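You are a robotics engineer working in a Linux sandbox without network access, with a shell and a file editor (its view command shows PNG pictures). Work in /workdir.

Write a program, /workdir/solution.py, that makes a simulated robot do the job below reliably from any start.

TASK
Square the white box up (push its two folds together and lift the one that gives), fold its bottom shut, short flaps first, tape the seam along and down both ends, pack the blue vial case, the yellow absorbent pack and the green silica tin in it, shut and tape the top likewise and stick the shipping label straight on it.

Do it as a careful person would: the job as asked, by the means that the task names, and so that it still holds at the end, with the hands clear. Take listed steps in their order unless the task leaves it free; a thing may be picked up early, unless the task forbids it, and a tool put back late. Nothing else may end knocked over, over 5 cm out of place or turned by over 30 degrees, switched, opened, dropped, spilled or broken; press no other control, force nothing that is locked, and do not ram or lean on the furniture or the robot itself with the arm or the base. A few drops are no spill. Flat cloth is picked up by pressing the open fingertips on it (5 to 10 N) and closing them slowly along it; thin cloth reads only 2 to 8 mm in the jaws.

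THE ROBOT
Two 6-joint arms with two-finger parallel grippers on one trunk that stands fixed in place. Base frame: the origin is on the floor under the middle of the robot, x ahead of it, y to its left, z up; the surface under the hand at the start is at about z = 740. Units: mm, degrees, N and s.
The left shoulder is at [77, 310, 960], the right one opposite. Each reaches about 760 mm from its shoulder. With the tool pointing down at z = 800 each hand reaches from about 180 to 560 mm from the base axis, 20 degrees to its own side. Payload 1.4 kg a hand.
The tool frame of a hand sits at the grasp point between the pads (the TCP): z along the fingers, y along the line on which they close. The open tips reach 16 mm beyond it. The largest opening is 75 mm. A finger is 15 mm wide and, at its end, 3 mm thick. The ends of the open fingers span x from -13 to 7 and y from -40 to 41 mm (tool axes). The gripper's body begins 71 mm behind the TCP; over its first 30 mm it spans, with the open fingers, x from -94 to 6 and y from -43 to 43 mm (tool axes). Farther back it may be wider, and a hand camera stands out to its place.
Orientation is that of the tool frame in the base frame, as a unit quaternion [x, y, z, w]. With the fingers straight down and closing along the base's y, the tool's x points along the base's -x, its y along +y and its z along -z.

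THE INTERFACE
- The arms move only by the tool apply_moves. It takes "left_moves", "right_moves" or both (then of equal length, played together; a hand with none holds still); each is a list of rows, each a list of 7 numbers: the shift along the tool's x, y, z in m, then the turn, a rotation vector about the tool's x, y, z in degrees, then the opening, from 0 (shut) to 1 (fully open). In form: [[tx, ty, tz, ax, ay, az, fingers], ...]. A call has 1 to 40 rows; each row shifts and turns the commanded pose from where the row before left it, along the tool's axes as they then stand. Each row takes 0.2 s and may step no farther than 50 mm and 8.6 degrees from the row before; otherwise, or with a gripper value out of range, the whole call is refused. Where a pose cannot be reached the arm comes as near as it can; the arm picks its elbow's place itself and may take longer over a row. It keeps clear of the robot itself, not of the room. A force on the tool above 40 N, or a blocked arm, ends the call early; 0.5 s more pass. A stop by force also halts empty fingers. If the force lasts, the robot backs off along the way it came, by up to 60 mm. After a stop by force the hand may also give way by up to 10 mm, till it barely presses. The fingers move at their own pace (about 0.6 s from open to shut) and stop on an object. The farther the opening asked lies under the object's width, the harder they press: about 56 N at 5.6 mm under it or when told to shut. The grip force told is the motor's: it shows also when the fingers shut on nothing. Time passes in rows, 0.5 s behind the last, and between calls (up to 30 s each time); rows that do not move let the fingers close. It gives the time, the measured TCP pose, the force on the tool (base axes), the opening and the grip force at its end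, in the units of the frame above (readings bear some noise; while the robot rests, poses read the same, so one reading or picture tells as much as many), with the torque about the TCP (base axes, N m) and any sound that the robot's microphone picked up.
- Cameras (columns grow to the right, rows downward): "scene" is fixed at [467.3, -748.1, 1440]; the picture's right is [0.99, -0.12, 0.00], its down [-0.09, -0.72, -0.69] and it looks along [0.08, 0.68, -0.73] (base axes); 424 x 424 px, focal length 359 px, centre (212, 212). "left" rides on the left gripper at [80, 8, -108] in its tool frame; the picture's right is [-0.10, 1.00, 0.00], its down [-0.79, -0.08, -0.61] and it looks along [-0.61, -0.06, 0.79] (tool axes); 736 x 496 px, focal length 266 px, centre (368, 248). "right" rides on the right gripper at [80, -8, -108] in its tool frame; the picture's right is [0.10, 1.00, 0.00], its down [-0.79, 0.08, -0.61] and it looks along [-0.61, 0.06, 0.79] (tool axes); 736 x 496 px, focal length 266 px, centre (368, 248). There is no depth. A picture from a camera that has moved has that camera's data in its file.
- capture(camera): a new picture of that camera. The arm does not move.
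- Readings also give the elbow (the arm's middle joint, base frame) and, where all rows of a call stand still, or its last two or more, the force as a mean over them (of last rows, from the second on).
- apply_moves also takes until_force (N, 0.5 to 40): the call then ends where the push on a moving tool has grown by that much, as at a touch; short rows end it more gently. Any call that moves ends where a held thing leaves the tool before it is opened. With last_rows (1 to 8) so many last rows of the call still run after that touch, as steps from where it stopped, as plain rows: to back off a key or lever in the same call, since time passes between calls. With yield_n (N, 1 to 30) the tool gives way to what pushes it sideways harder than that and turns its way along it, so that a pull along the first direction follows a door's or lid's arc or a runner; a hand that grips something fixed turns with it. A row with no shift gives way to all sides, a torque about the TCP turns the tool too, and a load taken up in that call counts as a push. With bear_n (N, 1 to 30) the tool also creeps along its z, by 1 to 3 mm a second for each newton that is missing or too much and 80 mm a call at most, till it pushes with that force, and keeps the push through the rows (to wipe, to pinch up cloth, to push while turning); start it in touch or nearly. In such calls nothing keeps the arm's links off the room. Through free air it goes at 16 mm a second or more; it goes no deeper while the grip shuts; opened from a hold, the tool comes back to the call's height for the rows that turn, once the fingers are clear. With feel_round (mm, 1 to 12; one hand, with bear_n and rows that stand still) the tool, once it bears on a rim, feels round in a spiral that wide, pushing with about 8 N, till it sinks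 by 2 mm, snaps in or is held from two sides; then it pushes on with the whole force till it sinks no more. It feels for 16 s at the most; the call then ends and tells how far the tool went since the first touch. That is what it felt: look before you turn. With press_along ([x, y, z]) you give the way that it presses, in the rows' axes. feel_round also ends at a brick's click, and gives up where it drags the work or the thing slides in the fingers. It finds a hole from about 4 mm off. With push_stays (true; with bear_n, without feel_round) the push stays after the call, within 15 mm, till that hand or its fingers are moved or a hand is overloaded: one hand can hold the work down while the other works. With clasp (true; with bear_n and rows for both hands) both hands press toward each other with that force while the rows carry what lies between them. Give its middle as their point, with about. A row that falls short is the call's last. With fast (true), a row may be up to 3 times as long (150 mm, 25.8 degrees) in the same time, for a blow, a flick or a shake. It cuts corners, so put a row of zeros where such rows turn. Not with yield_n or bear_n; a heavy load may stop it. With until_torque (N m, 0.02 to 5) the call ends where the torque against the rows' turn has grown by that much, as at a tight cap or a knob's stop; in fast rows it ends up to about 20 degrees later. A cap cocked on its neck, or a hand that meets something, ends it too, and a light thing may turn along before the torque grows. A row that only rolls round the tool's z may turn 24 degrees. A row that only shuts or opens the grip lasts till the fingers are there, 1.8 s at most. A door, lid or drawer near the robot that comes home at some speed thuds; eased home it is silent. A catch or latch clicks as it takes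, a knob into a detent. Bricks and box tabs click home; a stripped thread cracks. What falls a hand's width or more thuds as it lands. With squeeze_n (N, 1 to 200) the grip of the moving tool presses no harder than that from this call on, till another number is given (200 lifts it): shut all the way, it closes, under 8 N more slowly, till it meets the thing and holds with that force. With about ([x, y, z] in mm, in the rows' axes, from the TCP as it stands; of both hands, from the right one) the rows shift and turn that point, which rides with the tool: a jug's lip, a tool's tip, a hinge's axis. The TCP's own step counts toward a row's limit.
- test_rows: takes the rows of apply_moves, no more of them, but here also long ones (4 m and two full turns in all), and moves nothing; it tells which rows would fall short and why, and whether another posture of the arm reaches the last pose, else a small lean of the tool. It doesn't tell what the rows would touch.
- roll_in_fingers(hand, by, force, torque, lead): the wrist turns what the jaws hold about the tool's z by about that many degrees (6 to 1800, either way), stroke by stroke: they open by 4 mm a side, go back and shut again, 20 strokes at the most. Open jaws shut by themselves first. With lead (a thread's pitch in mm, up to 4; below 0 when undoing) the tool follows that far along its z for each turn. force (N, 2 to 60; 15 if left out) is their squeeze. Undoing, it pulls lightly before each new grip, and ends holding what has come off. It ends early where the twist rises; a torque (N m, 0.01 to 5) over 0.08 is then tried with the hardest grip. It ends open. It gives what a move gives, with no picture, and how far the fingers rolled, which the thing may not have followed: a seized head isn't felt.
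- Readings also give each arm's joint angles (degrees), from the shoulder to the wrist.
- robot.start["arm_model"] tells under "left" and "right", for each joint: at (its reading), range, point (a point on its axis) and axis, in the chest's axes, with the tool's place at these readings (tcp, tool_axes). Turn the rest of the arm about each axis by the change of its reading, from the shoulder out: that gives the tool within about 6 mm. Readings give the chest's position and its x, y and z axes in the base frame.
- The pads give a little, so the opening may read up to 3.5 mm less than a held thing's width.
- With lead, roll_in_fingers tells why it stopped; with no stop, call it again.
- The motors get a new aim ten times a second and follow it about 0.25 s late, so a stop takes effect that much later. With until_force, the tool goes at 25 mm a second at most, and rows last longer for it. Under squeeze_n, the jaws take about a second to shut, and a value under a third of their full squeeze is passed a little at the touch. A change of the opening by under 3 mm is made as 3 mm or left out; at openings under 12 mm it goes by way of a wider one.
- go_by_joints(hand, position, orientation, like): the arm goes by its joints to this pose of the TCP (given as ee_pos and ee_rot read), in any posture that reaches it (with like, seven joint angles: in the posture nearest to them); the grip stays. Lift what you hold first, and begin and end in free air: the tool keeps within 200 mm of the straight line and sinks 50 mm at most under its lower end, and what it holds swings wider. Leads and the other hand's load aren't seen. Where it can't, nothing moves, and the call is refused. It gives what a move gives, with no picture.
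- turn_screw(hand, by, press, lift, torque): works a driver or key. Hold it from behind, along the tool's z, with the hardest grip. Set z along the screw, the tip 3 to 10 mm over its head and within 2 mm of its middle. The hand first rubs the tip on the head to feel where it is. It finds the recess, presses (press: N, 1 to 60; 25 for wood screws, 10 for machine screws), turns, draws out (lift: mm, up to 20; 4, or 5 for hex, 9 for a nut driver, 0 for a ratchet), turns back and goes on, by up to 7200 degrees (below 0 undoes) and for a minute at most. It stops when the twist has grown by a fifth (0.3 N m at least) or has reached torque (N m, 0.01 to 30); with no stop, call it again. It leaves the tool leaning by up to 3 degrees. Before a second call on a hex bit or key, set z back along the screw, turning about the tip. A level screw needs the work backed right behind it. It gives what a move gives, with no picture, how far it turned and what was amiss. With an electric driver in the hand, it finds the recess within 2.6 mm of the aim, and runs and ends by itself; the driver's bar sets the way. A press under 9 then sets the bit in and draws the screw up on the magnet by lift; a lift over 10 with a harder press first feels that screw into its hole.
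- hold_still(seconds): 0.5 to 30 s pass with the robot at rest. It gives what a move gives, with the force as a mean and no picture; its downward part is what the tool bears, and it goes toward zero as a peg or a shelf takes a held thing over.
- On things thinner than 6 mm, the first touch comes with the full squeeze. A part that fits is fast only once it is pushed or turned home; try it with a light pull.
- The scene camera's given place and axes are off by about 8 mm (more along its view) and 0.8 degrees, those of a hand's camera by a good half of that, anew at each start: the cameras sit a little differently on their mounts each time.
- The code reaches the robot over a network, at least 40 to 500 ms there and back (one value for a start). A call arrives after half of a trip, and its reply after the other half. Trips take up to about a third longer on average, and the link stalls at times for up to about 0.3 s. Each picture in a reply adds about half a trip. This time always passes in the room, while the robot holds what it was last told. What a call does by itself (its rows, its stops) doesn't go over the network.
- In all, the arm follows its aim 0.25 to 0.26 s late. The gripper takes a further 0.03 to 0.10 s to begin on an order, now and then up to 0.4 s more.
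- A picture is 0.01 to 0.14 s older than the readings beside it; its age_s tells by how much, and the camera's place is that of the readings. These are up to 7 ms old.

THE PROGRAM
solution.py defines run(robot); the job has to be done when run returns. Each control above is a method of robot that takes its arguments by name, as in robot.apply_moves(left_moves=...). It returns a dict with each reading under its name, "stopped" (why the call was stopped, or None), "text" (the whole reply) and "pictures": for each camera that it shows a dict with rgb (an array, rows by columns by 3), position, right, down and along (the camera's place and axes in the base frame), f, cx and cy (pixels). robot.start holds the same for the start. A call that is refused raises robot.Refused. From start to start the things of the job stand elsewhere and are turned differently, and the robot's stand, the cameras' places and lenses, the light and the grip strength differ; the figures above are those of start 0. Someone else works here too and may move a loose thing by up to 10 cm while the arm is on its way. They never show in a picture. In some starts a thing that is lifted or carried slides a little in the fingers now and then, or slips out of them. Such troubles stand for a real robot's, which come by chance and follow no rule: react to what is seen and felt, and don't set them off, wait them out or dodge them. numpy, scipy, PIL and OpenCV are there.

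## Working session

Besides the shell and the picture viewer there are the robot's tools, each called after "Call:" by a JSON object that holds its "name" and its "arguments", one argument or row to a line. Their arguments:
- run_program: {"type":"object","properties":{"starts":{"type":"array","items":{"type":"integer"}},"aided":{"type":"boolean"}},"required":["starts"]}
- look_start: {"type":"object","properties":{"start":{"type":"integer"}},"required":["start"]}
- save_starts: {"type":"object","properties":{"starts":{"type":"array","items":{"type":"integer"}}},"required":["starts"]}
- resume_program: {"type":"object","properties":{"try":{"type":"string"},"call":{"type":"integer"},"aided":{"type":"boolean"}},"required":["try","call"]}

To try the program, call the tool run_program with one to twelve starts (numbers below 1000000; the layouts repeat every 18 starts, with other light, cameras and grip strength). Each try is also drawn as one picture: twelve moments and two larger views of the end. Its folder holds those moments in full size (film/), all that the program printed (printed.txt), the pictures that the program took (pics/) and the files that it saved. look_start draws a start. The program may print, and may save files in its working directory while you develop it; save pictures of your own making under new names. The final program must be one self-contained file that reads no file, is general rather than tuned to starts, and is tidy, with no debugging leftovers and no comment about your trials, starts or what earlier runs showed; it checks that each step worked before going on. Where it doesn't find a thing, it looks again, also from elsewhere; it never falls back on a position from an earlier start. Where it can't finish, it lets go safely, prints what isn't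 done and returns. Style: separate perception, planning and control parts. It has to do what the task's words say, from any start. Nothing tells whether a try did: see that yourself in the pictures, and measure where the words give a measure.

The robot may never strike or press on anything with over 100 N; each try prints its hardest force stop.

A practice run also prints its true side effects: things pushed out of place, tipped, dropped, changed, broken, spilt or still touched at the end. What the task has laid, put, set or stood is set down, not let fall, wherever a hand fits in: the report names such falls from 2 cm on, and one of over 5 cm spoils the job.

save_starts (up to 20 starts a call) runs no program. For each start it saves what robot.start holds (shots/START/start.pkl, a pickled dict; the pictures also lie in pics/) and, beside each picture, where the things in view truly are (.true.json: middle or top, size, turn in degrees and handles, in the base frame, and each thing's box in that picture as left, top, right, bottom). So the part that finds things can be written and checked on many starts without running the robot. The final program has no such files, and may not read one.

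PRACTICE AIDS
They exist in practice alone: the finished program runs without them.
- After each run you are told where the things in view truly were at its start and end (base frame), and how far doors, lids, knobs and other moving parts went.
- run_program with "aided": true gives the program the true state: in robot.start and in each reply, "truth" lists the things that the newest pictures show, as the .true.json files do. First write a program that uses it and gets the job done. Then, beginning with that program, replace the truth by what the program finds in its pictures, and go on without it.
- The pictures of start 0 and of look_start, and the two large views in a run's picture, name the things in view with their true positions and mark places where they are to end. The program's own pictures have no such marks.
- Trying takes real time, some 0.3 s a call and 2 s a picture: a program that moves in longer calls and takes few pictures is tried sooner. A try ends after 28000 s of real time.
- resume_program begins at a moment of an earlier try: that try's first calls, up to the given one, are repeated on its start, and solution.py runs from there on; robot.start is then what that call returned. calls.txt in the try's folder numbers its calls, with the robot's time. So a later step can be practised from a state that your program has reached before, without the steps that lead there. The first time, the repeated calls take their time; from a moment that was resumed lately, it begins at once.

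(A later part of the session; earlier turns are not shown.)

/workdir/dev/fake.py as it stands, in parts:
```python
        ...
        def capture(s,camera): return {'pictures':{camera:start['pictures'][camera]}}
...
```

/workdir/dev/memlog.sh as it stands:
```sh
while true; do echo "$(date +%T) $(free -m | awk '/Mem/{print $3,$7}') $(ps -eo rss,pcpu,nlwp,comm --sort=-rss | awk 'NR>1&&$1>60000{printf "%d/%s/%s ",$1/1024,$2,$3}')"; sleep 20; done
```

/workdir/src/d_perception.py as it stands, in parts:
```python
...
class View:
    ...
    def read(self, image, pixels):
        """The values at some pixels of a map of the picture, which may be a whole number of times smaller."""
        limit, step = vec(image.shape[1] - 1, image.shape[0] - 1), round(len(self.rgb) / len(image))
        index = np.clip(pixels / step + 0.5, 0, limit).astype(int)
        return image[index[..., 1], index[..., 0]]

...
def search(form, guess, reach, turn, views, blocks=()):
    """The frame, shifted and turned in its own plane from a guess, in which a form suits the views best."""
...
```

Call:
{"name": "run_program", "arguments": {
  "starts": [122,105,110,123,104,140]
}}

```text
start 122: the program ran to its end; ended at 1293 s after 628 calls; force stops 0; side effects: none; picture: runs/142_start122/film.png
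truly, at the start (base frame, mm): white box middle [455.0, -44.0, 742.0], turned -83.0 degrees; blue vial case middle [514.0, 340.0, 759.0], turned 24.0 degrees; white box inside top [410.0, -49.0, 818.0], turned -83.0 degrees; yellow absorbent pack middle [352.0, 200.0, 755.0], turned -90.0 degrees; green silica tin middle [313.0, -320.0, 758.0], turned -84.0 degrees; shipping label middle [446.0, 176.0, 815.0], turned -99.0 degrees; label feeder middle [472.0, 172.0, 777.0], turned -99.0 degrees; white box left bottom flap middle [366.0, -19.0, 748.0], turned to 0.0 degrees (shut 90.0, open 0.0); white box front bottom flap middle [366.0, -55.0, 742.0], turned to 0.0 degrees (shut 90.0, open 0.0); white box back bottom flap middle [384.0, -203.0, 751.0], turned to 0.0 degrees (shut 90.0, open 0.0); white box left wall middle [451.0, -9.0, 748.0], turned to 2.0 degrees (shut 90.0, open 0.0); white box right bottom flap middle [392.0, -238.0, 744.0], turned to -0.0 degrees (shut 90.0, open 0.0); white box left top flap middle [535.0, 0.0, 748.0], turned to 0.0 degrees (shut 90.0, open 0.0); white box back wall middle [472.0, -193.0, 751.0], turned to 178.0 degrees (shut 90.0, open 0.0); white box right wall middle [476.0, -228.0, 744.0], turned to 2.0 degrees (shut 90.0, open 0.0); white box front top flap middle [543.0, -34.0, 742.0], turned to 0.0 degrees (shut 90.0, open 0.0)
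truly, at the end (base frame, mm): white box middle [543.0, -132.0, 792.0], turned -43.0 degrees; shipping label middle [468.0, -217.0, 845.0], turned -132.0 degrees; white box back top flap middle [466.0, -218.0, 843.0], turned to 90.3 degrees (shut 90.0, open 0.0); white box left top flap middle [438.0, -138.0, 839.0], turned to 89.9 degrees (shut 90.0, open 0.0); white box back wall middle [440.0, -246.0, 792.0], turned to 91.0 degrees (shut 90.0, open 0.0); white box left wall middle [409.0, -113.0, 792.0], turned to 89.0 degrees (shut 90.0, open 0.0); white box front top flap middle [517.0, -160.0, 843.0], turned to 90.3 degrees (shut 90.0, open 0.0); label feeder middle [472.0, 172.0, 777.0], turned -99.0 degrees; white box right top flap middle [545.0, -240.0, 839.0], turned to 89.9 degrees (shut 90.0, open 0.0); white box right wall middle [573.0, -265.0, 792.0], turned to 89.0 degrees (shut 90.0, open 0.0); red tape gun middle [566.0, -465.0, 769.0], turned -6.0 degrees
truly, parts that move: white box left bottom flap turns from 90 (shut) to 0 (open) degrees: 0 at the start, -0.5 to 152.4 on the way, 89.7 at the end; white box front bottom flap turns from 90 (shut) to 0 (open) degrees: 0 at the start, -0.3 to 90.3 on the way, 90 at the end; white box back bottom flap turns from 90 (shut) to 0 (open) degrees: 0 at the start, -0.7 to 90.3 on the way, 90 at the end; white box left wall turns from 90 (shut) to 0 (open) degrees: 2 at the start, 2 to 102.7 on the way, 89 at the end; white box right bottom flap turns from 90 (shut) to 0 (open) degrees: -0 at the start, -0.2 to 133.6 on the way, 89.7 at the end; white box left top flap turns from 90 (shut) to 0 (open) degrees: 0 at the start, -1.2 to 150 on the way, 89.9 at the end; white box back wall turns from 90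 (shut) to 0 (open) degrees: 178 at the start, 77.3 to 178 on the way, 91 at the end; white box right wall turns from 90 (shut) to 0 (open) degrees: 2 at the start, 2 to 102.7 on the way, 89 at the end
[339]  FAIL packing (360,-18,98) marg1@above6=4 body1@leave10=5 feeder/0@take2=10
[339]  FAIL setting_aside (354,206,-92) marg1@carry9=5 feeder/0@rising4=8
[628] END cpu 177

start 105: the program ran to its end; ended at 1517 s after 703 calls; force stops 0; side effects: none; picture: runs/142_start105/film.png
truly, at the start (base frame, mm): white box middle [445.0, 125.0, 742.0], turned -90.0 degrees; blue vial case middle [632.0, 219.0, 759.0], turned 148.0 degrees; white box inside top [400.0, 125.0, 818.0], turned -90.0 degrees; yellow absorbent pack middle [339.0, 291.0, 755.0], turned -93.0 degrees; green silica tin middle [350.0, -215.0, 758.0], turned -90.0 degrees; shipping label middle [565.0, 390.0, 815.0], turned -90.0 degrees; white box back bottom flap middle [356.0, -25.0, 751.0], turned to 0.0 degrees (shut 90.0, open 0.0); white box right bottom flap middle [360.0, -60.0, 744.0], turned to -0.0 degrees (shut 90.0, open 0.0); white box left bottom flap middle [360.0, 160.0, 748.0], turned to 0.0 degrees (shut 90.0, open 0.0); white box left wall middle [445.0, 160.0, 748.0], turned to 2.0 degrees (shut 90.0, open 0.0); white box front bottom flap middle [356.0, 125.0, 742.0], turned to 0.0 degrees (shut 90.0, open 0.0); white box back wall middle [445.0, -25.0, 751.0], turned to 178.0 degrees (shut 90.0, open 0.0); white box right wall middle [445.0, -60.0, 744.0], turned to 2.0 degrees (shut 90.0, open 0.0); white box left top flap middle [530.0, 160.0, 748.0], turned to 0.0 degrees (shut 90.0, open 0.0); white box front top flap middle [534.0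, 125.0, 742.0], turned to 0.0 degrees (shut 90.0, open 0.0); label feeder middle [591.0, 390.0, 777.0], turned -90.0 degrees
truly, at the end (base frame, mm): white box middle [555.0, -45.0, 792.0], turned -42.0 degrees; shipping label middle [483.0, -124.0, 845.0], turned -132.0 degrees; white box back top flap middle [478.0, -132.0, 843.0], turned to 90.3 degrees (shut 90.0, open 0.0); white box back wall middle [453.0, -160.0, 792.0], turned to 90.5 degrees (shut 90.0, open 0.0); white box left top flap middle [449.0, -53.0, 839.0], turned to 90.0 degrees (shut 90.0, open 0.0); white box right top flap middle [558.0, -152.0, 839.0], turned to 90.0 degrees (shut 90.0, open 0.0); white box left wall middle [420.0, -28.0, 792.0], turned to 89.5 degrees (shut 90.0, open 0.0); red tape gun middle [476.0, -299.0, 769.0], turned 9.0 degrees; white box front top flap middle [529.0, -74.0, 843.0], turned to 90.2 degrees (shut 90.0, open 0.0); white box right wall middle [587.0, -177.0, 792.0], turned to 89.5 degrees (shut 90.0, open 0.0); label feeder middle [591.0, 390.0, 777.0], turned -90.0 degrees
truly, parts that move: white box back bottom flap turns from 90 (shut) to 0 (open) degrees: 0 at the start, -1.4 to 90.3 on the way, 90 at the end; white box right bottom flap turns from 90 (shut) to 0 (open) degrees: -0 at the start, -0 to 134.6 on the way, 89.7 at the end; white box left bottom flap turns from 90 (shut) to 0 (open) degrees: 0 at the start, -0.3 to 151.6 on the way, 89.7 at the end; white box left wall turns from 90 (shut) to 0 (open) degrees: 2 at the start, 2 to 104.4 on the way, 89.5 at the end; white box front bottom flap turns from 90 (shut) to 0 (open) degrees: 0 at the start, -0.9 to 90.3 on the way, 90 at the end; white box back wall turns from 90 (shut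) to 0 (open) degrees: 178 at the start, 75.6 to 178 on the way, 90.5 at the end; white box right wall turns from 90 (shut) to 0 (open) degrees: 2 at the start, 2 to 90.1 on the way, 89.5 at the end; white box left top flap turns from 90 (shut) to 0 (open) degrees: 0 at the start, -0.2 to 150 on the way, 90 at the end
[703] END cpu 169

start 110: the program ran to its end; ended at 1698 s after 740 calls; force stops 0; side effects: none; picture: runs/142_start110/film.png
truly, at the start (base frame, mm): white box middle [479.0, -13.0, 742.0], turned -67.0 degrees; blue vial case middle [423.0, 171.0, 759.0], turned 1.0 degrees; white box inside top [437.0, -30.0, 818.0], turned -67.0 degrees; yellow absorbent pack middle [462.0, 286.0, 755.0], turned 118.0 degrees; green silica tin middle [464.0, -350.0, 758.0], turned -80.0 degrees; shipping label middle [583.0, 311.0, 815.0], turned -76.0 degrees; white box front bottom flap middle [397.0, -47.0, 742.0], turned to 0.0 degrees (shut 90.0, open 0.0); white box left bottom flap middle [387.0, -13.0, 748.0], turned to 0.0 degrees (shut 90.0, open 0.0); white box back bottom flap middle [454.0, -185.0, 751.0], turned to 0.0 degrees (shut 90.0, open 0.0); white box right bottom flap middle [471.0, -216.0, 744.0], turned to -0.0 degrees (shut 90.0, open 0.0); white box left wall middle [465.0, 20.0, 748.0], turned to 2.0 degrees (shut 90.0, open 0.0); white box back wall middle [536.0, -151.0, 751.0], turned to 178.0 degrees (shut 90.0, open 0.0); white box left top flap middle [544.0, 52.0, 748.0], turned to 0.0 degrees (shut 90.0, open 0.0); white box right wall middle [550.0, -184.0, 744.0], turned to 2.0 degrees (shut 90.0, open 0.0); label feeder middle [609.0, 317.0, 777.0], turned -76.0 degrees; white box front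 top flap middle [561.0, 21.0, 742.0], turned to 0.0 degrees (shut 90.0, open 0.0)
truly, at the end (base frame, mm): white box middle [560.0, -103.0, 792.0], turned -48.0 degrees; shipping label middle [482.0, -180.0, 845.0], turned -138.0 degrees; white box back top flap middle [477.0, -184.0, 843.0], turned to 90.3 degrees (shut 90.0, open 0.0); white box left top flap middle [456.0, -102.0, 839.0], turned to 90.0 degrees (shut 90.0, open 0.0); white box back wall middle [449.0, -209.0, 792.0], turned to 91.2 degrees (shut 90.0, open 0.0); white box left wall middle [429.0, -74.0, 792.0], turned to 88.8 degrees (shut 90.0, open 0.0); white box front top flap middle [532.0, -129.0, 843.0], turned to 90.3 degrees (shut 90.0, open 0.0); white box right top flap middle [554.0, -211.0, 839.0], turned to 90.0 degrees (shut 90.0, open 0.0); white box back bottom flap middle [477.0, -184.0, 742.0], turned to 90.0 degrees (shut 90.0, open 0.0); white box right wall middle [580.0, -239.0, 792.0], turned to 88.8 degrees (shut 90.0, open 0.0); label feeder middle [609.0, 317.0, 777.0], turned -76.0 degrees; red tape gun middle [520.0, -478.0, 769.0], turned 7.0 degrees
truly, parts that move: white box front bottom flap turns from 90 (shut) to 0 (open) degrees: 0 at the start, -1.5 to 90.3 on the way, 90 at the end; white box left bottom flap turns from 90 (shut) to 0 (open) degrees: 0 at the start, -1.8 to 152.8 on the way, 89.7 at the end; white box back bottom flap turns from 90 (shut) to 0 (open) degrees: 0 at the start, -1.5 to 90.3 on the way, 90 at the end; white box right bottom flap turns from 90 (shut) to 0 (open) degrees: -0 at the start, -0.3 to 136 on the way, 89.7 at the end; white box left wall turns from 90 (shut) to 0 (open) degrees: 2 at the start, 2 to 103.9 on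 the way, 88.8 at the end; white box back wall turns from 90 (shut) to 0 (open) degrees: 178 at the start, 76.1 to 178 on the way, 91.2 at the end; white box left top flap turns from 90 (shut) to 0 (open) degrees: 0 at the start, -1.3 to 148.9 on the way, 90 at the end; white box right wall turns from 90 (shut) to 0 (open) degrees: 2 at the start, 2 to 103.9 on the way, 88.8 at the end
[426]  FAIL packing (434,33,125) body1@lower8=4 feeder/0@take2=8
[740] END cpu 191

start 123: the program ran to its end; ended at 535 s after 158 calls; force stops 0; side effects: none; picture: runs/142_start123/film.png
truly, at the start (base frame, mm): white box middle [445.0, 125.0, 742.0], turned -90.0 degrees; blue vial case middle [632.0, 219.0, 759.0], turned 148.0 degrees; white box inside top [400.0, 125.0, 818.0], turned -90.0 degrees; yellow absorbent pack middle [339.0, 291.0, 755.0], turned -93.0 degrees; green silica tin middle [350.0, -215.0, 758.0], turned -90.0 degrees; shipping label middle [565.0, 390.0, 815.0], turned -90.0 degrees; white box back bottom flap middle [356.0, -25.0, 751.0], turned to 0.0 degrees (shut 90.0, open 0.0); white box right bottom flap middle [360.0, -60.0, 744.0], turned to -0.0 degrees (shut 90.0, open 0.0); white box front bottom flap middle [356.0, 125.0, 742.0], turned to 0.0 degrees (shut 90.0, open 0.0); white box back wall middle [445.0, -25.0, 751.0], turned to 178.0 degrees (shut 90.0, open 0.0); white box right wall middle [445.0, -60.0, 744.0], turned to 2.0 degrees (shut 90.0, open 0.0); white box left bottom flap middle [360.0, 160.0, 748.0], turned to 0.0 degrees (shut 90.0, open 0.0); white box left wall middle [445.0, 160.0, 748.0], turned to 2.0 degrees (shut 90.0, open 0.0); white box back top flap middle [534.0, -25.0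, 751.0], turned to 0.0 degrees (shut 90.0, open 0.0); white box right top flap middle [530.0, -60.0, 744.0], turned to -0.0 degrees (shut 90.0, open 0.0); white box front top flap middle [534.0, 125.0, 742.0], turned to 0.0 degrees (shut 90.0, open 0.0)
truly, at the end (base frame, mm): white box middle [417.0, 272.0, 767.0], turned -80.0 degrees; blue vial case middle [632.0, 219.0, 759.0], turned 148.0 degrees; white box inside top [376.0, 248.0, 841.0], turned -80.0 degrees; green silica tin middle [350.0, -215.0, 758.0], turned -90.0 degrees; shipping label middle [565.0, 390.0, 825.0], turned -90.0 degrees; white box left wall middle [410.0, 311.0, 825.0], turned to 36.8 degrees (shut 90.0, open 0.0); white box left bottom flap middle [327.0, 296.0, 825.0], turned to 0.0 degrees (shut 90.0, open 0.0); white box left top flap middle [494.0, 325.0, 825.0], turned to 0.1 degrees (shut 90.0, open 0.0); red tape gun middle [479.0, -296.0, 769.0], turned 10.0 degrees; white box front bottom flap middle [329.0, 257.0, 767.0], turned to 0.2 degrees (shut 90.0, open 0.0); label feeder middle [591.0, 390.0, 777.0], turned -90.0 degrees; white box back wall middle [440.0, 136.0, 831.0], turned to 143.2 degrees (shut 90.0, open 0.0); white box back bottom flap middle [353.0, 121.0, 831.0], turned to 0.1 degrees (shut 90.0, open 0.0); white box back top flap middle [528.0, 151.0, 831.0], turned to 0.0 degrees (shut 90.0, open 0.0); white box right wall middle [447.0, 98.0, 772.0], turned to 36.8 degrees (shut 90.0, open 0.0); white box right bottom flap middle [363.0, 84.0, 772.0], turned to -0.0 degrees (shut 90.0, open 0.0)
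truly, parts that move: white box back bottom flap turns from 90 (shut) to 0 (open) degrees: 0 at the start, 0 to 0.1 on the way, 0.1 at the end; white box right bottom flap turns from 90 (shut) to 0 (open) degrees: -0 at the start, -0 to -0 on the way, -0 at the end; white box front bottom flap turns from 90 (shut) to 0 (open) degrees: 0 at the start, -0.1 to 0.2 on the way, 0.2 at the end; white box back wall turns from 90 (shut) to 0 (open) degrees: 178 at the start, 84.9 to 178 on the way, 143.2 at the end; white box right wall turns from 90 (shut) to 0 (open) degrees: 2 at the start, 2 to 84.2 on the way, 36.8 at the end; white box left bottom flap turns from 90 (shut) to 0 (open) degrees: 0 at the start, 0 to 0 on the way, 0 at the end; white box left wall turns from 90 (shut) to 0 (open) degrees: 2 at the start, 2 to 95.1 on the way, 36.8 at the end; white box back top flap turns from 90 (shut) to 0 (open) degrees: 0 at the start, 0 to 0 on the way, 0 at the end
[55] A try failed, as the finger has come off the fold.
[65]  FAIL dragging (474,114,109) pe gun/3@shift7=12
[65] A try failed, as there is no room to work on the box.
[75]  FAIL dragging (473,115,110) pe gun/3@shift7=12
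[75] A try failed, as there is no room to work on the box.
[85]  FAIL dragging (472,113,110) pe gun/3@shift7=12
[85] A try failed, as there is no room to work on the box.
[106] A try failed, as the finger has come off the fold.
[132] A try failed, as the box is not to be seen.
[158] A try failed, as the box is not to be seen.
[158] ERR Trouble('7 tries in a row failed') ['persist:2631']

start 104: the program ran to its end; ended at 1689 s after 675 calls; force stops 0; side effects: none; picture: runs/142_start104/film.png
truly, at the start (base frame, mm): white box middle [455.0, -44.0, 742.0], turned -83.0 degrees; blue vial case middle [514.0, 340.0, 759.0], turned 24.0 degrees; white box inside top [410.0, -49.0, 818.0], turned -83.0 degrees; yellow absorbent pack middle [352.0, 200.0, 755.0], turned -90.0 degrees; green silica tin middle [313.0, -320.0, 758.0], turned -84.0 degrees; shipping label middle [446.0, 176.0, 815.0], turned -99.0 degrees; label feeder middle [472.0, 172.0, 777.0], turned -99.0 degrees; white box left bottom flap middle [366.0, -19.0, 748.0], turned to 0.0 degrees (shut 90.0, open 0.0); white box front bottom flap middle [366.0, -55.0, 742.0], turned to 0.0 degrees (shut 90.0, open 0.0); white box left wall middle [451.0, -9.0, 748.0], turned to 2.0 degrees (shut 90.0, open 0.0); white box back bottom flap middle [384.0, -203.0, 751.0], turned to 0.0 degrees (shut 90.0, open 0.0); white box right bottom flap middle [392.0, -238.0, 744.0], turned to -0.0 degrees (shut 90.0, open 0.0); white box left top flap middle [535.0, 0.0, 748.0], turned to 0.0 degrees (shut 90.0, open 0.0); white box back wall middle [472.0, -193.0, 751.0], turned to 178.0 degrees (shut 90.0, open 0.0); white box front top flap middle [543.0, -34.0, 742.0], turned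 to 0.0 degrees (shut 90.0, open 0.0); white box right wall middle [476.0, -228.0, 744.0], turned to 2.0 degrees (shut 90.0, open 0.0)
truly, at the end (base frame, mm): white box middle [535.0, -109.0, 792.0], turned -61.0 degrees; shipping label middle [434.0, -164.0, 845.0], turned -148.0 degrees; white box back top flap middle [435.0, -167.0, 843.0], turned to 90.2 degrees (shut 90.0, open 0.0); white box back wall middle [401.0, -186.0, 792.0], turned to 90.8 degrees (shut 90.0, open 0.0); white box left top flap middle [432.0, -83.0, 839.0], turned to 89.9 degrees (shut 90.0, open 0.0); white box right top flap middle [504.0, -212.0, 839.0], turned to 89.9 degrees (shut 90.0, open 0.0); white box front top flap middle [501.0, -128.0, 843.0], turned to 90.2 degrees (shut 90.0, open 0.0); label feeder middle [472.0, 172.0, 777.0], turned -99.0 degrees; white box left wall middle [413.0, -50.0, 792.0], turned to 89.2 degrees (shut 90.0, open 0.0); white box back bottom flap middle [435.0, -167.0, 742.0], turned to 90.0 degrees (shut 90.0, open 0.0); white box right wall middle [523.0, -245.0, 792.0], turned to 89.2 degrees (shut 90.0, open 0.0); red tape gun middle [561.0, -462.0, 769.0], turned -6.0 degrees
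truly, parts that move: white box left bottom flap turns from 90 (shut) to 0 (open) degrees: 0 at the start, -0.4 to 150.5 on the way, 89.7 at the end; white box front bottom flap turns from 90 (shut) to 0 (open) degrees: 0 at the start, -1.5 to 90.3 on the way, 90 at the end; white box left wall turns from 90 (shut) to 0 (open) degrees: 2 at the start, 2 to 105.3 on the way, 89.2 at the end; white box back bottom flap turns from 90 (shut) to 0 (open) degrees: 0 at the start, -1.5 to 90.3 on the way, 90 at the end; white box right bottom flap turns from 90 (shut) to 0 (open) degrees: -0 at the start, -0.5 to 134.1 on the way, 89.7 at the end; white box left top flap turns from 90 (shut) to 0 (open) degrees: 0 at the start, -0.1 to 149.4 on the way, 89.9 at the end; white box back wall turns from 90 (shut) to 0 (open) degrees: 178 at the start, 74.7 to 178 on the way, 90.8 at the end; white box front top flap turns from 90 (shut) to 0 (open) degrees: 0 at the start, -3.3 to 90.3 on the way, 90.2 at the end
[348]  FAIL packing (360,-19,98) marg1@above6=4 body1@leave10=4 feeder/0@take2=10
[361] A try failed, as the left hand cannot reach [354. 361. 772.].
[373]  FAIL packing (388,-46,124) marg1@above6=9 body1@ready0=9 feeder/0@take2=10
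[373]  FAIL setting_aside (352,205,-90) marg1@carry10=5 feeder/0@rising4=8
[675] END cpu 219

start 140: the program ran to its end; ended at 1303 s after 666 calls; force stops 0; side effects: none; picture: runs/142_start140/film.png
truly, at the start (base frame, mm): white box middle [455.0, -44.0, 742.0], turned -83.0 degrees; blue vial case middle [514.0, 340.0, 759.0], turned 24.0 degrees; white box inside top [410.0, -49.0, 818.0], turned -83.0 degrees; yellow absorbent pack middle [352.0, 200.0, 755.0], turned -90.0 degrees; green silica tin middle [313.0, -320.0, 758.0], turned -84.0 degrees; shipping label middle [446.0, 176.0, 815.0], turned -99.0 degrees; white box front bottom flap middle [366.0, -55.0, 742.0], turned to 0.0 degrees (shut 90.0, open 0.0); white box back bottom flap middle [384.0, -203.0, 751.0], turned to 0.0 degrees (shut 90.0, open 0.0); white box left bottom flap middle [366.0, -19.0, 748.0], turned to 0.0 degrees (shut 90.0, open 0.0); white box right bottom flap middle [392.0, -238.0, 744.0], turned to -0.0 degrees (shut 90.0, open 0.0); white box left wall middle [451.0, -9.0, 748.0], turned to 2.0 degrees (shut 90.0, open 0.0); white box back wall middle [472.0, -193.0, 751.0], turned to 178.0 degrees (shut 90.0, open 0.0); label feeder middle [472.0, 172.0, 777.0], turned -99.0 degrees; white box right wall middle [476.0, -228.0, 744.0], turned to 2.0 degrees (shut 90.0, open 0.0); white box front top flap middle [543.0, -34.0, 742.0], turned to 0.0 degrees (shut 90.0, open 0.0); white box left top flap middle [535.0, 0.0, 748.0], turned to 0.0 degrees (shut 90.0, open 0.0)
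truly, at the end (base frame, mm): white box middle [545.0, -134.0, 792.0], turned -43.0 degrees; shipping label middle [469.0, -216.0, 845.0], turned -133.0 degrees; white box back top flap middle [468.0, -220.0, 843.0], turned to 90.3 degrees (shut 90.0, open 0.0); white box left top flap middle [440.0, -140.0, 839.0], turned to 90.0 degrees (shut 90.0, open 0.0); white box back wall middle [442.0, -248.0, 792.0], turned to 90.7 degrees (shut 90.0, open 0.0); white box left wall middle [411.0, -115.0, 792.0], turned to 89.3 degrees (shut 90.0, open 0.0); white box front top flap middle [519.0, -162.0, 843.0], turned to 90.3 degrees (shut 90.0, open 0.0); label feeder middle [472.0, 172.0, 777.0], turned -99.0 degrees; white box right top flap middle [547.0, -241.0, 839.0], turned to 90.0 degrees (shut 90.0, open 0.0); white box right wall middle [576.0, -267.0, 792.0], turned to 89.3 degrees (shut 90.0, open 0.0); red tape gun middle [568.0, -466.0, 769.0], turned -7.0 degrees
truly, parts that move: white box front bottom flap turns from 90 (shut) to 0 (open) degrees: 0 at the start, -1.5 to 90.3 on the way, 90 at the end; white box back bottom flap turns from 90 (shut) to 0 (open) degrees: 0 at the start, -1.5 to 90.3 on the way, 90 at the end; white box left bottom flap turns from 90 (shut) to 0 (open) degrees: 0 at the start, -0.5 to 150.7 on the way, 89.7 at the end; white box right bottom flap turns from 90 (shut) to 0 (open) degrees: -0 at the start, -0.4 to 134.6 on the way, 89.7 at the end; white box left wall turns from 90 (shut) to 0 (open) degrees: 2 at the start, 2 to 104 on the way, 89.3 at the end; white box back wall turns from 90 (shut) to 0 (open) degrees: 178 at the start, 76 to 178 on the way, 90.7 at the end; white box right wall turns from 90 (shut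) to 0 (open) degrees: 2 at the start, 2 to 104 on the way, 89.3 at the end; white box front top flap turns from 90 (shut) to 0 (open) degrees: 0 at the start, -1.1 to 90.3 on the way, 90.3 at the end
[374]  FAIL packing (360,-18,97) marg1@above6=3 body1@lower9=5 feeder/0@take2=10
[374]  FAIL setting_aside (353,207,-90) feeder/0@rising4=9
[666] END cpu 196
```

```bash
cd /workdir; pkill -f memlog.sh; sort -k2 -n -r /tmp/memlog.txt | head -2; cat runs/142_start123/log.txt | cut -c1-200 | head -70; sed -n 8,45p runs/142_start123/moves.txt | cut -c1-260
```

```text
04:54:03 1783 2201 277/21.4/2 275/16.6/2 275/23.3/2 261/20.3/2 260/23.3/2 254/18.8/2 
05:05:44 1780 2203 280/11.3/2 280/44.8/2 265/12.3/2 263/14.1/2 257/12.7/2 255/12.8/2 
== 0 call 0 t=0
   find the things
== 1 call 29 t=50
   square the box up
 opening ->(524,-7,20) w2.6 13s  
 dragging  w4.8 1s  pe gun/3@shift7=5
 opening  w2.6 1s  
  [48] at box (523,-2,22) T  0s
A try failed, as the finger has come off the fold.
== r55 call 55 t=131
  [65] l case NOT FOUND, guess (637,209,-33) T  1s
  [65] box (474,114,109) tip90 lean47 [0,0,0,0] T  3s
 opening ->(505,-69,89) w2.8 3s  
 FAIL dragging (474,114,109) pe gun/3@shift7=12
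A try failed, as there is no room to work on the box.
== r65 call 65 t=144
  [75] box (473,115,110) tip90 lean47 [0,0,0,0] T  4s
 opening ->(505,-69,89) w2.8 3s  
 FAIL dragging (473,115,110) pe gun/3@shift7=12
A try failed, as there is no room to work on the box.
== r75 call 75 t=168
  [85] box (472,113,110) tip90 lean47 [0,0,0,0] T  3s
 opening ->(505,-69,89) w2.8 2s  
 FAIL dragging (472,113,110) pe gun/3@shift7=12
A try failed, as there is no room to work on the box.
== r85 call 85 t=191
  [95] box (472,113,110) tip90 lean47 [0,0,0,0] T  4s
 opening  w4.5 3s  marg1@over16=5 xtures/0@then22=3 feeder/3@rest12=3
  [101] box (473,114,111) tip90 lean47 [0,0,0,0] T  1s
A try failed, as the finger has come off the fold.
== r106 call 106 t=248
  [116] t pack NOT FOUND, guess (344,287,86) T  0s
  [116] box NOT FOUND, guess (453,168,111) tip90 lean5 [0,0,0,0] T  14s
  [120] t pack NOT FOUND, guess (344,287,86) T  1s
  [120] box NOT FOUND, guess (453,168,111) tip90 lean5 [0,0,0,0] T  26s
  [124] l case NOT FOUND, guess (637,209,-33) T  1s
  [124] t pack NOT FOUND, guess (344,287,86) T  1s
  [124] box NOT FOUND, guess (453,168,111) tip90 lean5 [0,0,0,0] T  37s
  [128] t pack NOT FOUND, guess (344,287,86) T  1s
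  [128] box NOT FOUND, guess (453,168,111) tip90 lean5 [0,0,0,0] T  48s
  [132] t pack NOT FOUND, guess (344,287,86) T  1s
  [132] box NOT FOUND, guess (453,168,111) tip90 lean5 [0,0,0,0] T  60s
A try failed, as the box is not to be seen.
== r132 call 132 t=379
  [142] t pack NOT FOUND, guess (344,287,86) T  0s
  [142] box NOT FOUND, guess (453,168,111) tip90 lean5 [0,0,0,0] T  12s
  [146] t pack NOT FOUND, guess (344,287,86) T  1s
  [146] box NOT FOUND, guess (453,168,111) tip90 lean5 [0,0,0,0] T  22s
  [150] l case NOT FOUND, guess (637,209,-33) T  1s
  [150] t pack NOT FOUND, guess (344,287,86) T  1s
  [150] box NOT FOUND, guess (453,168,111) tip90 lean5 [0,0,0,0] T  31s
  [154] t pack NOT FOUND, guess (344,287,86) T  1s
  [154] box NOT FOUND, guess (453,168,111) tip90 lean5 [0,0,0,0] T  46s
  [158] t pack NOT FOUND, guess (344,287,86) T  1s
  [158] box NOT FOUND, guess (453,168,111) tip90 lean5 [0,0,0,0] T  55s
A try failed, as the box is not to be seen.
ERR Trouble('7 tries in a row failed') ['persist:2631']
== err call 158 t=534
26 survey 28r | l at [319 222 984] off [-1.9 -0.7 -0.6] 1d ask [0 0 0] push [0 0 0] F [1 -1 2] w 74.9 | r at [319 -222 984] off [-1.7 1.7 -0.9] 1d ask [0 0 0] push [0 -1 1] F [1 0 1] w 74.9
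30 prepare 11r | l at [440 152 798] off [-2.4 0.3 -0.3] 0d ask [0 0 0] push [0 0 0] F [-3 1 0] w 0.0 | r at [436 -65 798] off [-2.9 -0.2 0.3] 1d ask [0 0 0] push [0 0 -1] F [-3 -2 1] w 0.0
36 prepare 1r | l at [441 152 798] off [-1.4 -0.7 1. ] 0d ask [0 0 0] push [0 0 -2] F [-3 1 0] w 0.0 | r at [436 -65 798] off [-1.3 0.3 0.5] 0d ask [0 0 0] push [0 0 -1] F [-1 0 1] w 0.0
37 shift 11r | l at [437 153 751] off [-0.4 -0.4 0.6] 0d ask [0 0 -5] push [0 0 -6] F [-1 0 8] w 0.0 | r at [433 -67 751] off [-2.3 1.4 1.9] 0d ask [0 0 -5] push [1 0 -8] F [0 0 12] w 0.0
38 shift 23r | l at [477 85 751] off [-8.9 9. 0.1] 3d ask [0 0 -5] push [2 -2 -8] F [-5 4 8] w 0.0 | r at [562 -117 751] off [-16.8 7.4 2.4] 4d ask [0 0 -5] push [3 -2 -10] F [-8 0 12] w 0.0
39 shift 10r | l at [477 85 796] off [0.4 0.9 -1.5] 0d ask [0 0 0] push [0 0 2] F [1 -1 -1] w 0.0 | r at [562 -117 796] off [-1.4 1.1 -3. ] 0d ask [0 0 0] push [-1 -1 4] F [1 1 -1] w 0.0
43 prepare 10r | l at [452 179 777] off [0.1 1.2 -0.7] 0d ask [0 0 0] push [0 -1 0] F [3 0 -2] w 0.0 | r at [591 -157 799] off [-2.5 -1.3 -3.5] 0d ask [0 0 0] push [-1 -1 3] F [5 0 0] w 74.6
49 prepare 1r | l at [448 178 777] off [-1.8 -0.1 -1.5] 0d ask [0 0 0] push [0 1 2] F [2 0 -1] w 0.0 | r at [596 -154 799] off [0.9 -1.1 1.3] 1d ask [0 0 0] push [0 1 -1] F [3 0 -1] w 74.6
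50 lift_fold 12r | l at [450 176 743] off [-2. 1.6 -0.7] 1d ask [0 0 -6] push [1 -2 -8] F [-1 0 6] w 0.0 | r at [599 -187 741] off [-1.3 -0.5 0.8] 0d ask [0 0 -4] push [0 0 -5] F [-1 -1 10] w 74.4
51 lift_fold 13r | l at [450 176 743] off [-2.6 -1.8 0.3] 1d ask [4 -9 -6] push [4 -9 -6] F [-4 10 8] w 0.0 | r at [590 -166 752] off [-3.7 6.6 -1.3] 1d ask [-4 9 0] push [-4 7 2] F [9 -7 -2] w 74.9
52 lift_fold 29r | l at [450 176 743] off [-1.6 -1.5 0.7] 1d ask [2 -6 -6] push [3 -6 -7] F [0 4 4] w 0.0 | r at [574 -126 850] off [-3.1 -4.7 -8.2] 2d ask [-2 6 -6] push [-4 5 0] F [9 -6 2] w 74.9
53 square_up 35r | l at [443 195 783] off [0.2 0.7 -1.7] 0d ask [0 0 0] push [-1 2 3] F [1 -1 -2] w 0.0 | r at [534 -27 894] off [1.3 -11.2 -1.3] 3d ask [0 0 -8] push [-1 3 -9] F [-3 -4 12] w 74.6
54 square_up 10r | l at [319 222 984] off [1.4 -0. 0.6] 1d ask [0 0 0] push [-1 1 0] F [2 1 2] w 74.6
55 square_up 7r | r at [519 8 888] off [-3.1 -16. -14.6] 4d ask [1 -2 -8] push [-1 -1 2] F [5 2 2] w 74.6
58 withdraw 2r | l at [321 222 984] off [0. 0. 0.] 0d ask [0 0 0] push [0 0 0] F [0 0 0] w 74.6
59 withdraw 11r | l at [278 244 1048] off [0.8 0.1 0.4] 0d ask [0 0 0] push [0 0 0] F [-1 -1 -3] w 74.6
60 withdraw 2r | r at [514 27 890] off [0.6 -0.5 -0.3] 0d ask [0 0 0] push [0 0 0] F [-3 -2 -2] w 74.6
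61 withdraw 10r | r at [492 -6 960] off [0.7 -0.3 -3.2] 0d ask [0 0 0] push [0 -1 3] F [0 1 -2] w 74.6
62 let_go 13r | l at [319 222 984] off [-2. -0.2 -0.5] 1d ask [0 0 0] push [1 0 -1] F [0 1 0] w 74.6 | r at [319 -222 984] off [-0.9 1.4 0.1] 1d ask [0 0 0] push [1 0 0] F [2 0 2] w 74.6
68 withdraw 2r | l at [317 222 983] off [0. -0.1 -0.4] 0d ask [0 0 0] push [-1 0 1] F [0 0 0] w 74.6
69 withdraw 10r | l at [276 244 1048] off [1.3 0.3 -0.7] 0d ask [0 0 0] push [-2 0 3] F [-1 0 -2] w 74.6
70 withdraw 2r | r at [318 -221 984] off [-0.1 0.5 0. ] 0d ask [0 0 0] push [0 0 0] F [-1 0 0] w 74.6
71 withdraw 10r | r at [277 -243 1049] off [0.5 -0.1 -0.3] 0d ask [0 0 0] push [-1 0 1] F [0 0 -2] w 74.6
72 let_go 4r | l at [319 222 984] off [-1.8 -0.3 0.9] 0d ask [0 0 0] push [2 -1 -4] F [0 1 2] w 74.6 | r at [319 -222 984] off [-1.3 -0.9 2.3] 0d ask [0 0 0] push [4 2 -8] F [0 -1 1] w 74.6
78 withdraw 2r | l at [318 222 985] off [0.2 0.7 0. ] 0d ask [0 0 0] push [0 0 0] F [-2 -1 -1] w 74.6
79 withdraw 10r | l at [276 244 1049] off [0.9 -0. -1. ] 0d ask [0 0 0] push [-2 1 3] F [0 -1 -1] w 74.6
80 withdraw 2r | r at [318 -223 986] off [-0.1 0.7 -0.9] 0d ask [0 0 0] push [-1 -1 2] F [1 -1 0] w 74.6
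81 withdraw 10r | r at [276 -245 1051] off [1.7 -0.3 -0.5] 0d ask [0 0 0] push [-1 -1 3] F [-1 1 -2] w 74.6
82 let_go 4r | l at [319 222 984] off [-1.1 -1. 1.4] 1d ask [0 0 0] push [2 -1 -4] F [1 1 1] w 74.6 | r at [319 -222 984] off [-1.3 -0.4 0.5] 0d ask [0 0 0] push [2 1 -3] F [0 0 1] w 74.6
88 withdraw 2r | l at [318 221 985] off [-0.4 0.1 -0.6] 0d ask [0 0 0] push [0 0 1] F [-1 0 -1] w 74.6
89 withdraw 10r | l at [277 244 1050] off [1.1 -0.3 -0.5] 0d ask [0 0 0] push [-1 0 2] F [0 -1 -2] w 74.6
90 withdraw 2r | r at [318 -223 984] off [-0.4 -0.1 -0.6] 0d ask [0 0 0] push [0 0 1] F [0 1 0] w 74.6
91 withdraw 11r | r at [276 -244 1049] off [1.1 -0.2 -1.9] 0d ask [0 0 0] push [-3 -1 6] F [0 0 -3] w 74.6
92 let_go 4r | l at [319 222 984] off [-1.4 -0.5 1.5] 0d ask [0 0 0] push [3 -1 -5] F [0 0 1] w 74.6 | r at [319 -222 984] off [-0.9 -0.3 1.2] 0d ask [0 0 0] push [2 1 -4] F [0 -1 2] w 74.6
96 prepare 12r | l at [408 278 777] off [-1.1 -0.3 1.3] 1d ask [0 0 0] push [1 -2 -2] F [-1 0 1] w 0.0 | r at [532 -22 904] off [-1.1 -0.7 0.8] 0d ask [0 0 0] push [0 1 -1] F [-6 -2 -1] w 74.6
102 prepare 1r | l at [408 279 777] off [-0.4 1.2 -0.2] 1d ask [0 0 0] push [1 -1 -1] F [3 -1 0] w 0.0 | r at [535 -20 905] off [0.7 -0.1 0.6] 1d ask [0 0 0] push [0 0 0] F [-6 -2 -1] w 74.6
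103 square_up 26r | l at [412 277 743] off [-0.7 -1.6 0.3] 0d ask [2 -6 -6] push [2 -5 -5] F [2 5 4] w 0.0 | r at [527 -28 850] off [-14.2 8.3 -7.4] 4d ask [-2 6 -6] push [-1 0 2] F [4 0 -2] w 74.6
104 square_up 35r | l at [405 296 783] off [-1.7 1.7 -2.1] 1d ask [0 0 0] push [0 0 2] F [0 0 -2] w 0.0 | r at [490 71 894] off [-5.7 -13.4 -15.1] 4d ask [0 0 -8] push [-1 1 0] F [-4 -4 -1] w 74.6
```

View /workdir/runs/142_start123/film.png

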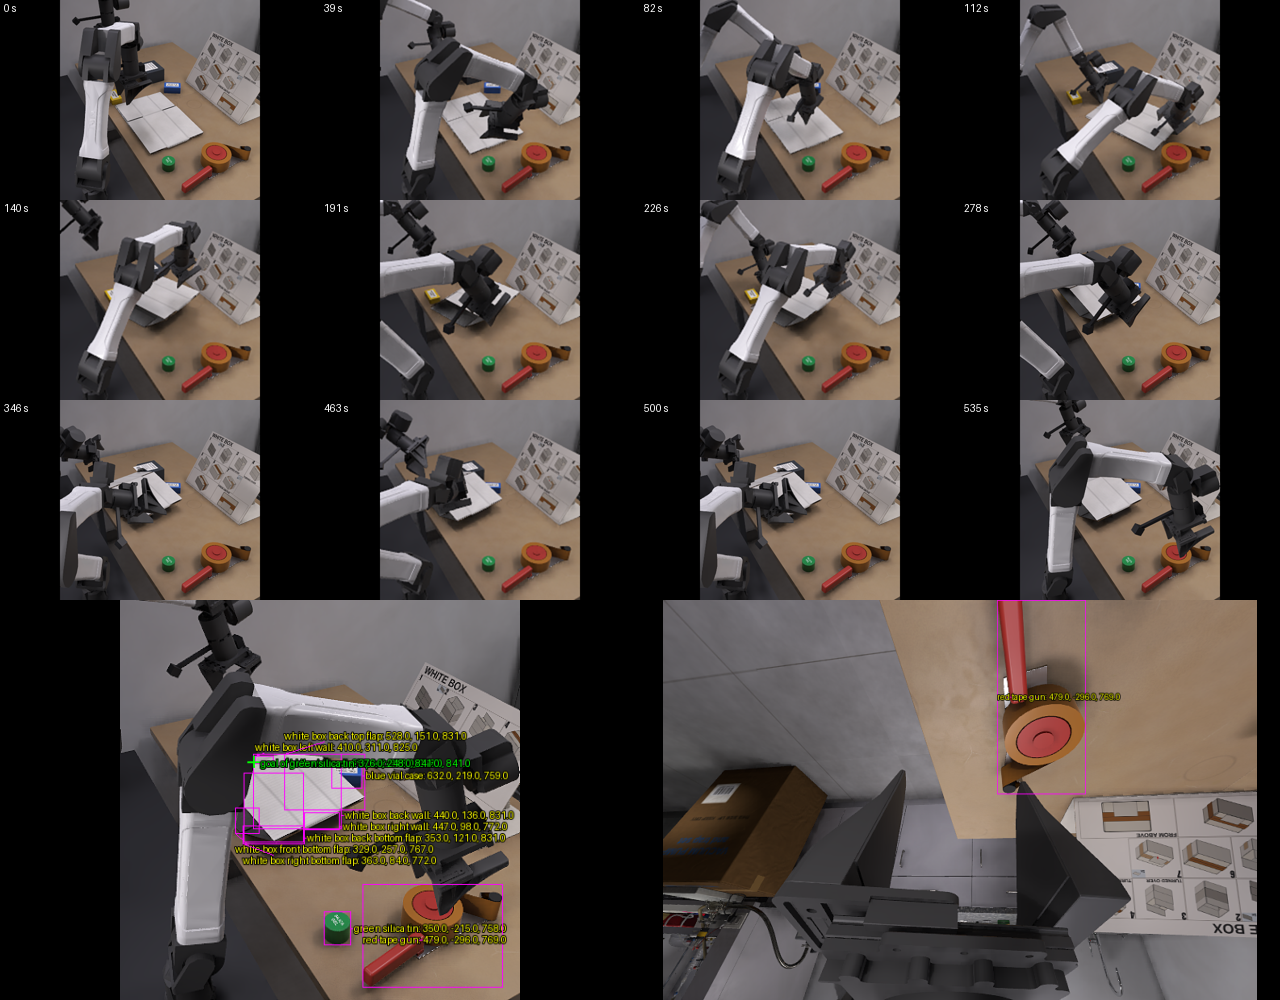

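```bash
cd /workdir; for d in $(ls -d runs/12[4-9]_start* runs/13[0-2]_start* runs/142_start* 2>/dev/null); do [ -f $d/moves.txt ] || continue; python - $d <<'E'
import sys,re
d=sys.argv[1]; L=open(d+'/moves.txt').read().split('\n'); log=open(d+'/log.txt').read()
i=[k for k,l in enumerate(L) if ' square_up ' in l]
if len(i)>=3:
    def r(l):
        m=re.search(r'r at (\[.*?\]) off (\[.*?\]) \d+d ask \[.*?\] push (\[.*?\])',l); return (m.group(2)+m.group(3)) if m else ''
    sh=[k for k in i if re.search(r'square_up [5-9]r \| r at',L[k])]
    fl=re.findall(r'at box (\(.*?\))',log.split('== 2')[0])
    print(d[5:],fl[-1] if fl else '', 'lift',r(L[i[0]-1]),'raise',r(L[i[0]]),'shear',r(L[sh[0]]) if sh else '', 'OFF' if 'come off the fold' in log else '')
E
done | tail -48; grep -l "come off the fold" runs/*/printed.txt | tr '\n' ' '
```

```text
126_start50  lift [-5.4 -1.7 -6.8][-3 7 2] raise [-3.4 -12.1 -2.2][1 4 -9] shear  
126_start52 (475,-142,-17) lift [-2.1 -1.4 -5.2][0 5 3] raise [-6.4 -11.3 -0.4][1 3 -11] shear  
126_start53  lift [0.3 -1.2 -6.8][-3 5 2] raise [5.2 -10.3 -1.2][-1 3 -8] shear  
126_start54 (527,-169,27) lift [-2.5 -1. -7.3][-5 5 1] raise [5.1 -13.1 -2.4][-2 3 -6] shear  
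126_start55 (517,-71,-9) lift [-3.5 -5.2 -7.3][0 6 2] raise [-4.3 -2. 0.6][1 1 -10] shear  
126_start56 (511,-98,20) lift [-4.1 -0. -7.2][-2 4 1] raise [0.9 -15.2 -1.1][0 5 -10] shear  
126_start57 (498,49,9) lift [-3.8 -6.3 -8.8][-2 6 1] raise [-2.7 -4.7 -0.3][1 2 -10] shear  
126_start58 (504,-108,3) lift [-3.6 -1.7 -5.9][-1 6 1] raise [-5.3 -10.7 0.1][1 4 -11] shear  
127_start57 (498,48,9) lift [-5.1 -5.2 -8.3][-2 6 0] raise [-3.7 -5.5 -0.4][2 3 -11] shear  
127_start59  lift [-1.8 -3.9 -7.6][-2 6 2] raise [-0.7 -8.6 -0.8][0 3 -9] shear  
127_start60 (465,-75,9) lift [-5.4 -0.6 -6.7][-2 5 2] raise [-2.7 -13.9 -1.7][0 4 -9] shear  
127_start61 (476,-70,-5) lift [-4.1 -2.2 -6.6][-1 5 3] raise [-4.2 -5.8 -0.3][1 2 -11] shear  
127_start62  lift [-2.8 -3.6 -5.7][-1 6 1] raise [-3.8 -9.1 -0.8][0 3 -9] shear  
127_start63 (465,-113,-11) lift [-3.1 -2.8 -4. ][1 6 -1] raise [-7.6 -12.9 -0.5][1 4 -12] shear  
127_start64 (516,3,-18) lift [-9.1 -4.2 -7.5][2 6 -2] raise [-3.7 0.1 1. ][2 1 -11] shear  
127_start65  lift [-1.7 -6.4 -10.3][-4 5 1] raise [-3.1 -2. 1.6][1 2 -11] shear  
127_start66  lift [-1.1 -0.8 -4. ][1 5 0] raise [-4.6 -10.1 -1.7][1 3 -9] shear  
127_start67  lift [-8.9 -5.4 -10. ][-3 5 2] raise [-2.5 -17.1 -1.3][1 5 -12] shear  
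129_start57  lift [-0.7 -0.2 -1.6][-2 -1 3] raise [-4.4 16.2 -4.7][-1 -1 5] shear [-9.5 -11.2 -10.8][0 -1 1] OFF
130_start68  lift [-3.6 -1.2 -5.6][0 6 1] raise [-3.9 -10.8 -0.9][0 4 -9] shear [-4. -3.5 1.7][1 0 -11] 
130_start69  lift [-4.5 -6.1 -9.9][-4 6 2] raise [-0.9 -13.1 -1.5][0 4 -10] shear [-3.2 -4.9 0.9][2 0 -11] 
130_start70 (473,-142,-16) lift [-2.4 -1.4 -5.1][1 5 3] raise [-5.8 -9.2 0.1][1 3 -12] shear [-0.7 -0.4 1.8][0 -1 -11] 
130_start71  lift [-0.8 0.2 -4.2][-2 5 -1] raise [1.3 -11.1 -0.5][0 4 -10] shear [-1.6 -4.6 1.9][1 0 -11] 
130_start72 (526,-169,26) lift [-2.4 -2.3 -6.9][-4 6 0] raise [4.6 -13.1 -1.8][-1 4 -7] shear [-2.7 -1.7 0.2][2 -1 -9] 
130_start73 (520,-72,-8) lift [-3. -3.9 -6.8][0 6 2] raise [-5.3 -10.1 -0. ][2 4 -12] shear [-3. 2.2 0.4][0 -3 -8] 
130_start74 (509,-94,21) lift [-3. -0.6 -6.4][-3 5 0] raise [1.3 -13.5 -0.6][0 5 -10] shear [-3.9 -0.9 2.9][2 -1 -12] 
130_start75 (498,49,9) lift [-5.5 -4.3 -8.5][-2 6 1] raise [-3.9 -5. -0.7][1 2 -10] shear [-3.4 0.6 -1.2][1 -2 -7] 
130_start76 (526,-151,-13) lift [-4.9 -1.1 -5.1][1 6 0] raise [-8.9 -10.3 0. ][2 3 -11] shear [-4.1 -0.4 1.6][0 -2 -10] 
130_start77  lift [-1.9 -3.6 -7.7][-3 5 3] raise [-1. -9.9 -1.5][0 3 -9] shear [-1.7 -1.2 -0.2][1 -2 -8] 
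132_start78 (521,-73,6) lift [-5.1 -1.5 -7.3][-2 6 2] raise [-3.4 -14.6 -2. ][0 4 -9] shear [-2.6 -2.7 0.2][0 -2 -9] 
132_start79 (484,-68,5) lift [-7.7 -1.6 -7.1][0 5 0] raise [-4. -9.5 -0.6][3 5 -14] shear [0.6 -1.8 0.8][1 -1 -10] 
132_start80 (509,-94,-5) lift [-2.4 -6.4 -6. ][0 7 1] raise [-4. -12. -0.7][1 3 -10] shear [-1. -2.5 0.8][0 -1 -9] 
132_start81 (465,-112,-11) lift [-2.2 -1.2 -5. ][0 5 2] raise [-6.8 -13.2 -0.5][2 4 -12] shear [-2.5 0.1 1.5][1 -2 -10] 
132_start82 (519,1,-19) lift [-9.6 -11.4 -9.8][1 7 -1] raise [-3.7 -0.3 1.3][2 1 -11] shear [-3.9 0.8 -0.1][1 -2 -9] 
132_start83 (512,-9,-0) lift [-7. -1.3 -5.3][0 6 -2] raise [-6. -13.6 0.5][3 5 -14] shear [-2.6 2.5 2.1][1 -2 -10] 
132_start84 (469,-171,-17) lift [0. -0.3 -5.4][0 4 4] raise [-4.2 -12.3 -1.9][1 3 -9] shear [0.6 -3.2 -0.5][-1 -2 -8] 
132_start85 (487,55,18) lift [-6. -6.1 -9.3][-3 6 1] raise [0.9 -18.2 -0.1][0 5 -12] shear [-1. -0.7 3.3][2 -1 -12] 
142_start104 (501,-185,-1) lift [-1.3 -2.7 -5.3][0 6 1] raise [-2.9 -13.1 -1.6][1 4 -9] shear [-1.7 -1.2 0.6][0 -2 -9] 
142_start105 (449,19,13) lift [-3.5 -3.1 -6.3][-3 5 1] raise [-1.1 -15. -1.4][1 4 -10] shear [-1.5 -4.2 0.7][1 -1 -10] 
142_start110 (507,-94,21) lift [-4.1 -0.9 -5.5][-3 5 -1] raise [2.4 -15.3 -1.2][0 4 -10] shear [-2.3 -2.9 2.4][1 -1 -11] 
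142_start122 (497,-191,1) lift [-1.1 -1.2 -5.4][0 6 1] raise [-2.3 -12.8 -1.1][1 4 -9] shear [-1.6 -6.4 1.7][1 0 -11] 
142_start123 (523,-2,22) lift [-3.1 -4.7 -8.2][-4 5 0] raise [1.3 -11.2 -1.3][-1 3 -9] shear [-3.1 -16. -14.6][-1 -1 2] OFF
142_start140 (500,-193,-0) lift [-1. -2.4 -6.5][0 6 2] raise [-1.6 -12.8 -1.1][1 4 -9] shear [-1. -3.6 0.8][0 -1 -10] 
runs/129_start57/printed.txt runs/142_start123/printed.txt 
```

```bash
cd /workdir; cat > solution.py <<'E'
def run(robot):
    s = robot.start
    print(s["right_ee_pos"], s["right_force"], s["left_ee_pos"])
    for c in ("left", "right", "scene"):
        robot.capture(camera=c)
E
```

```text
(no output)
```

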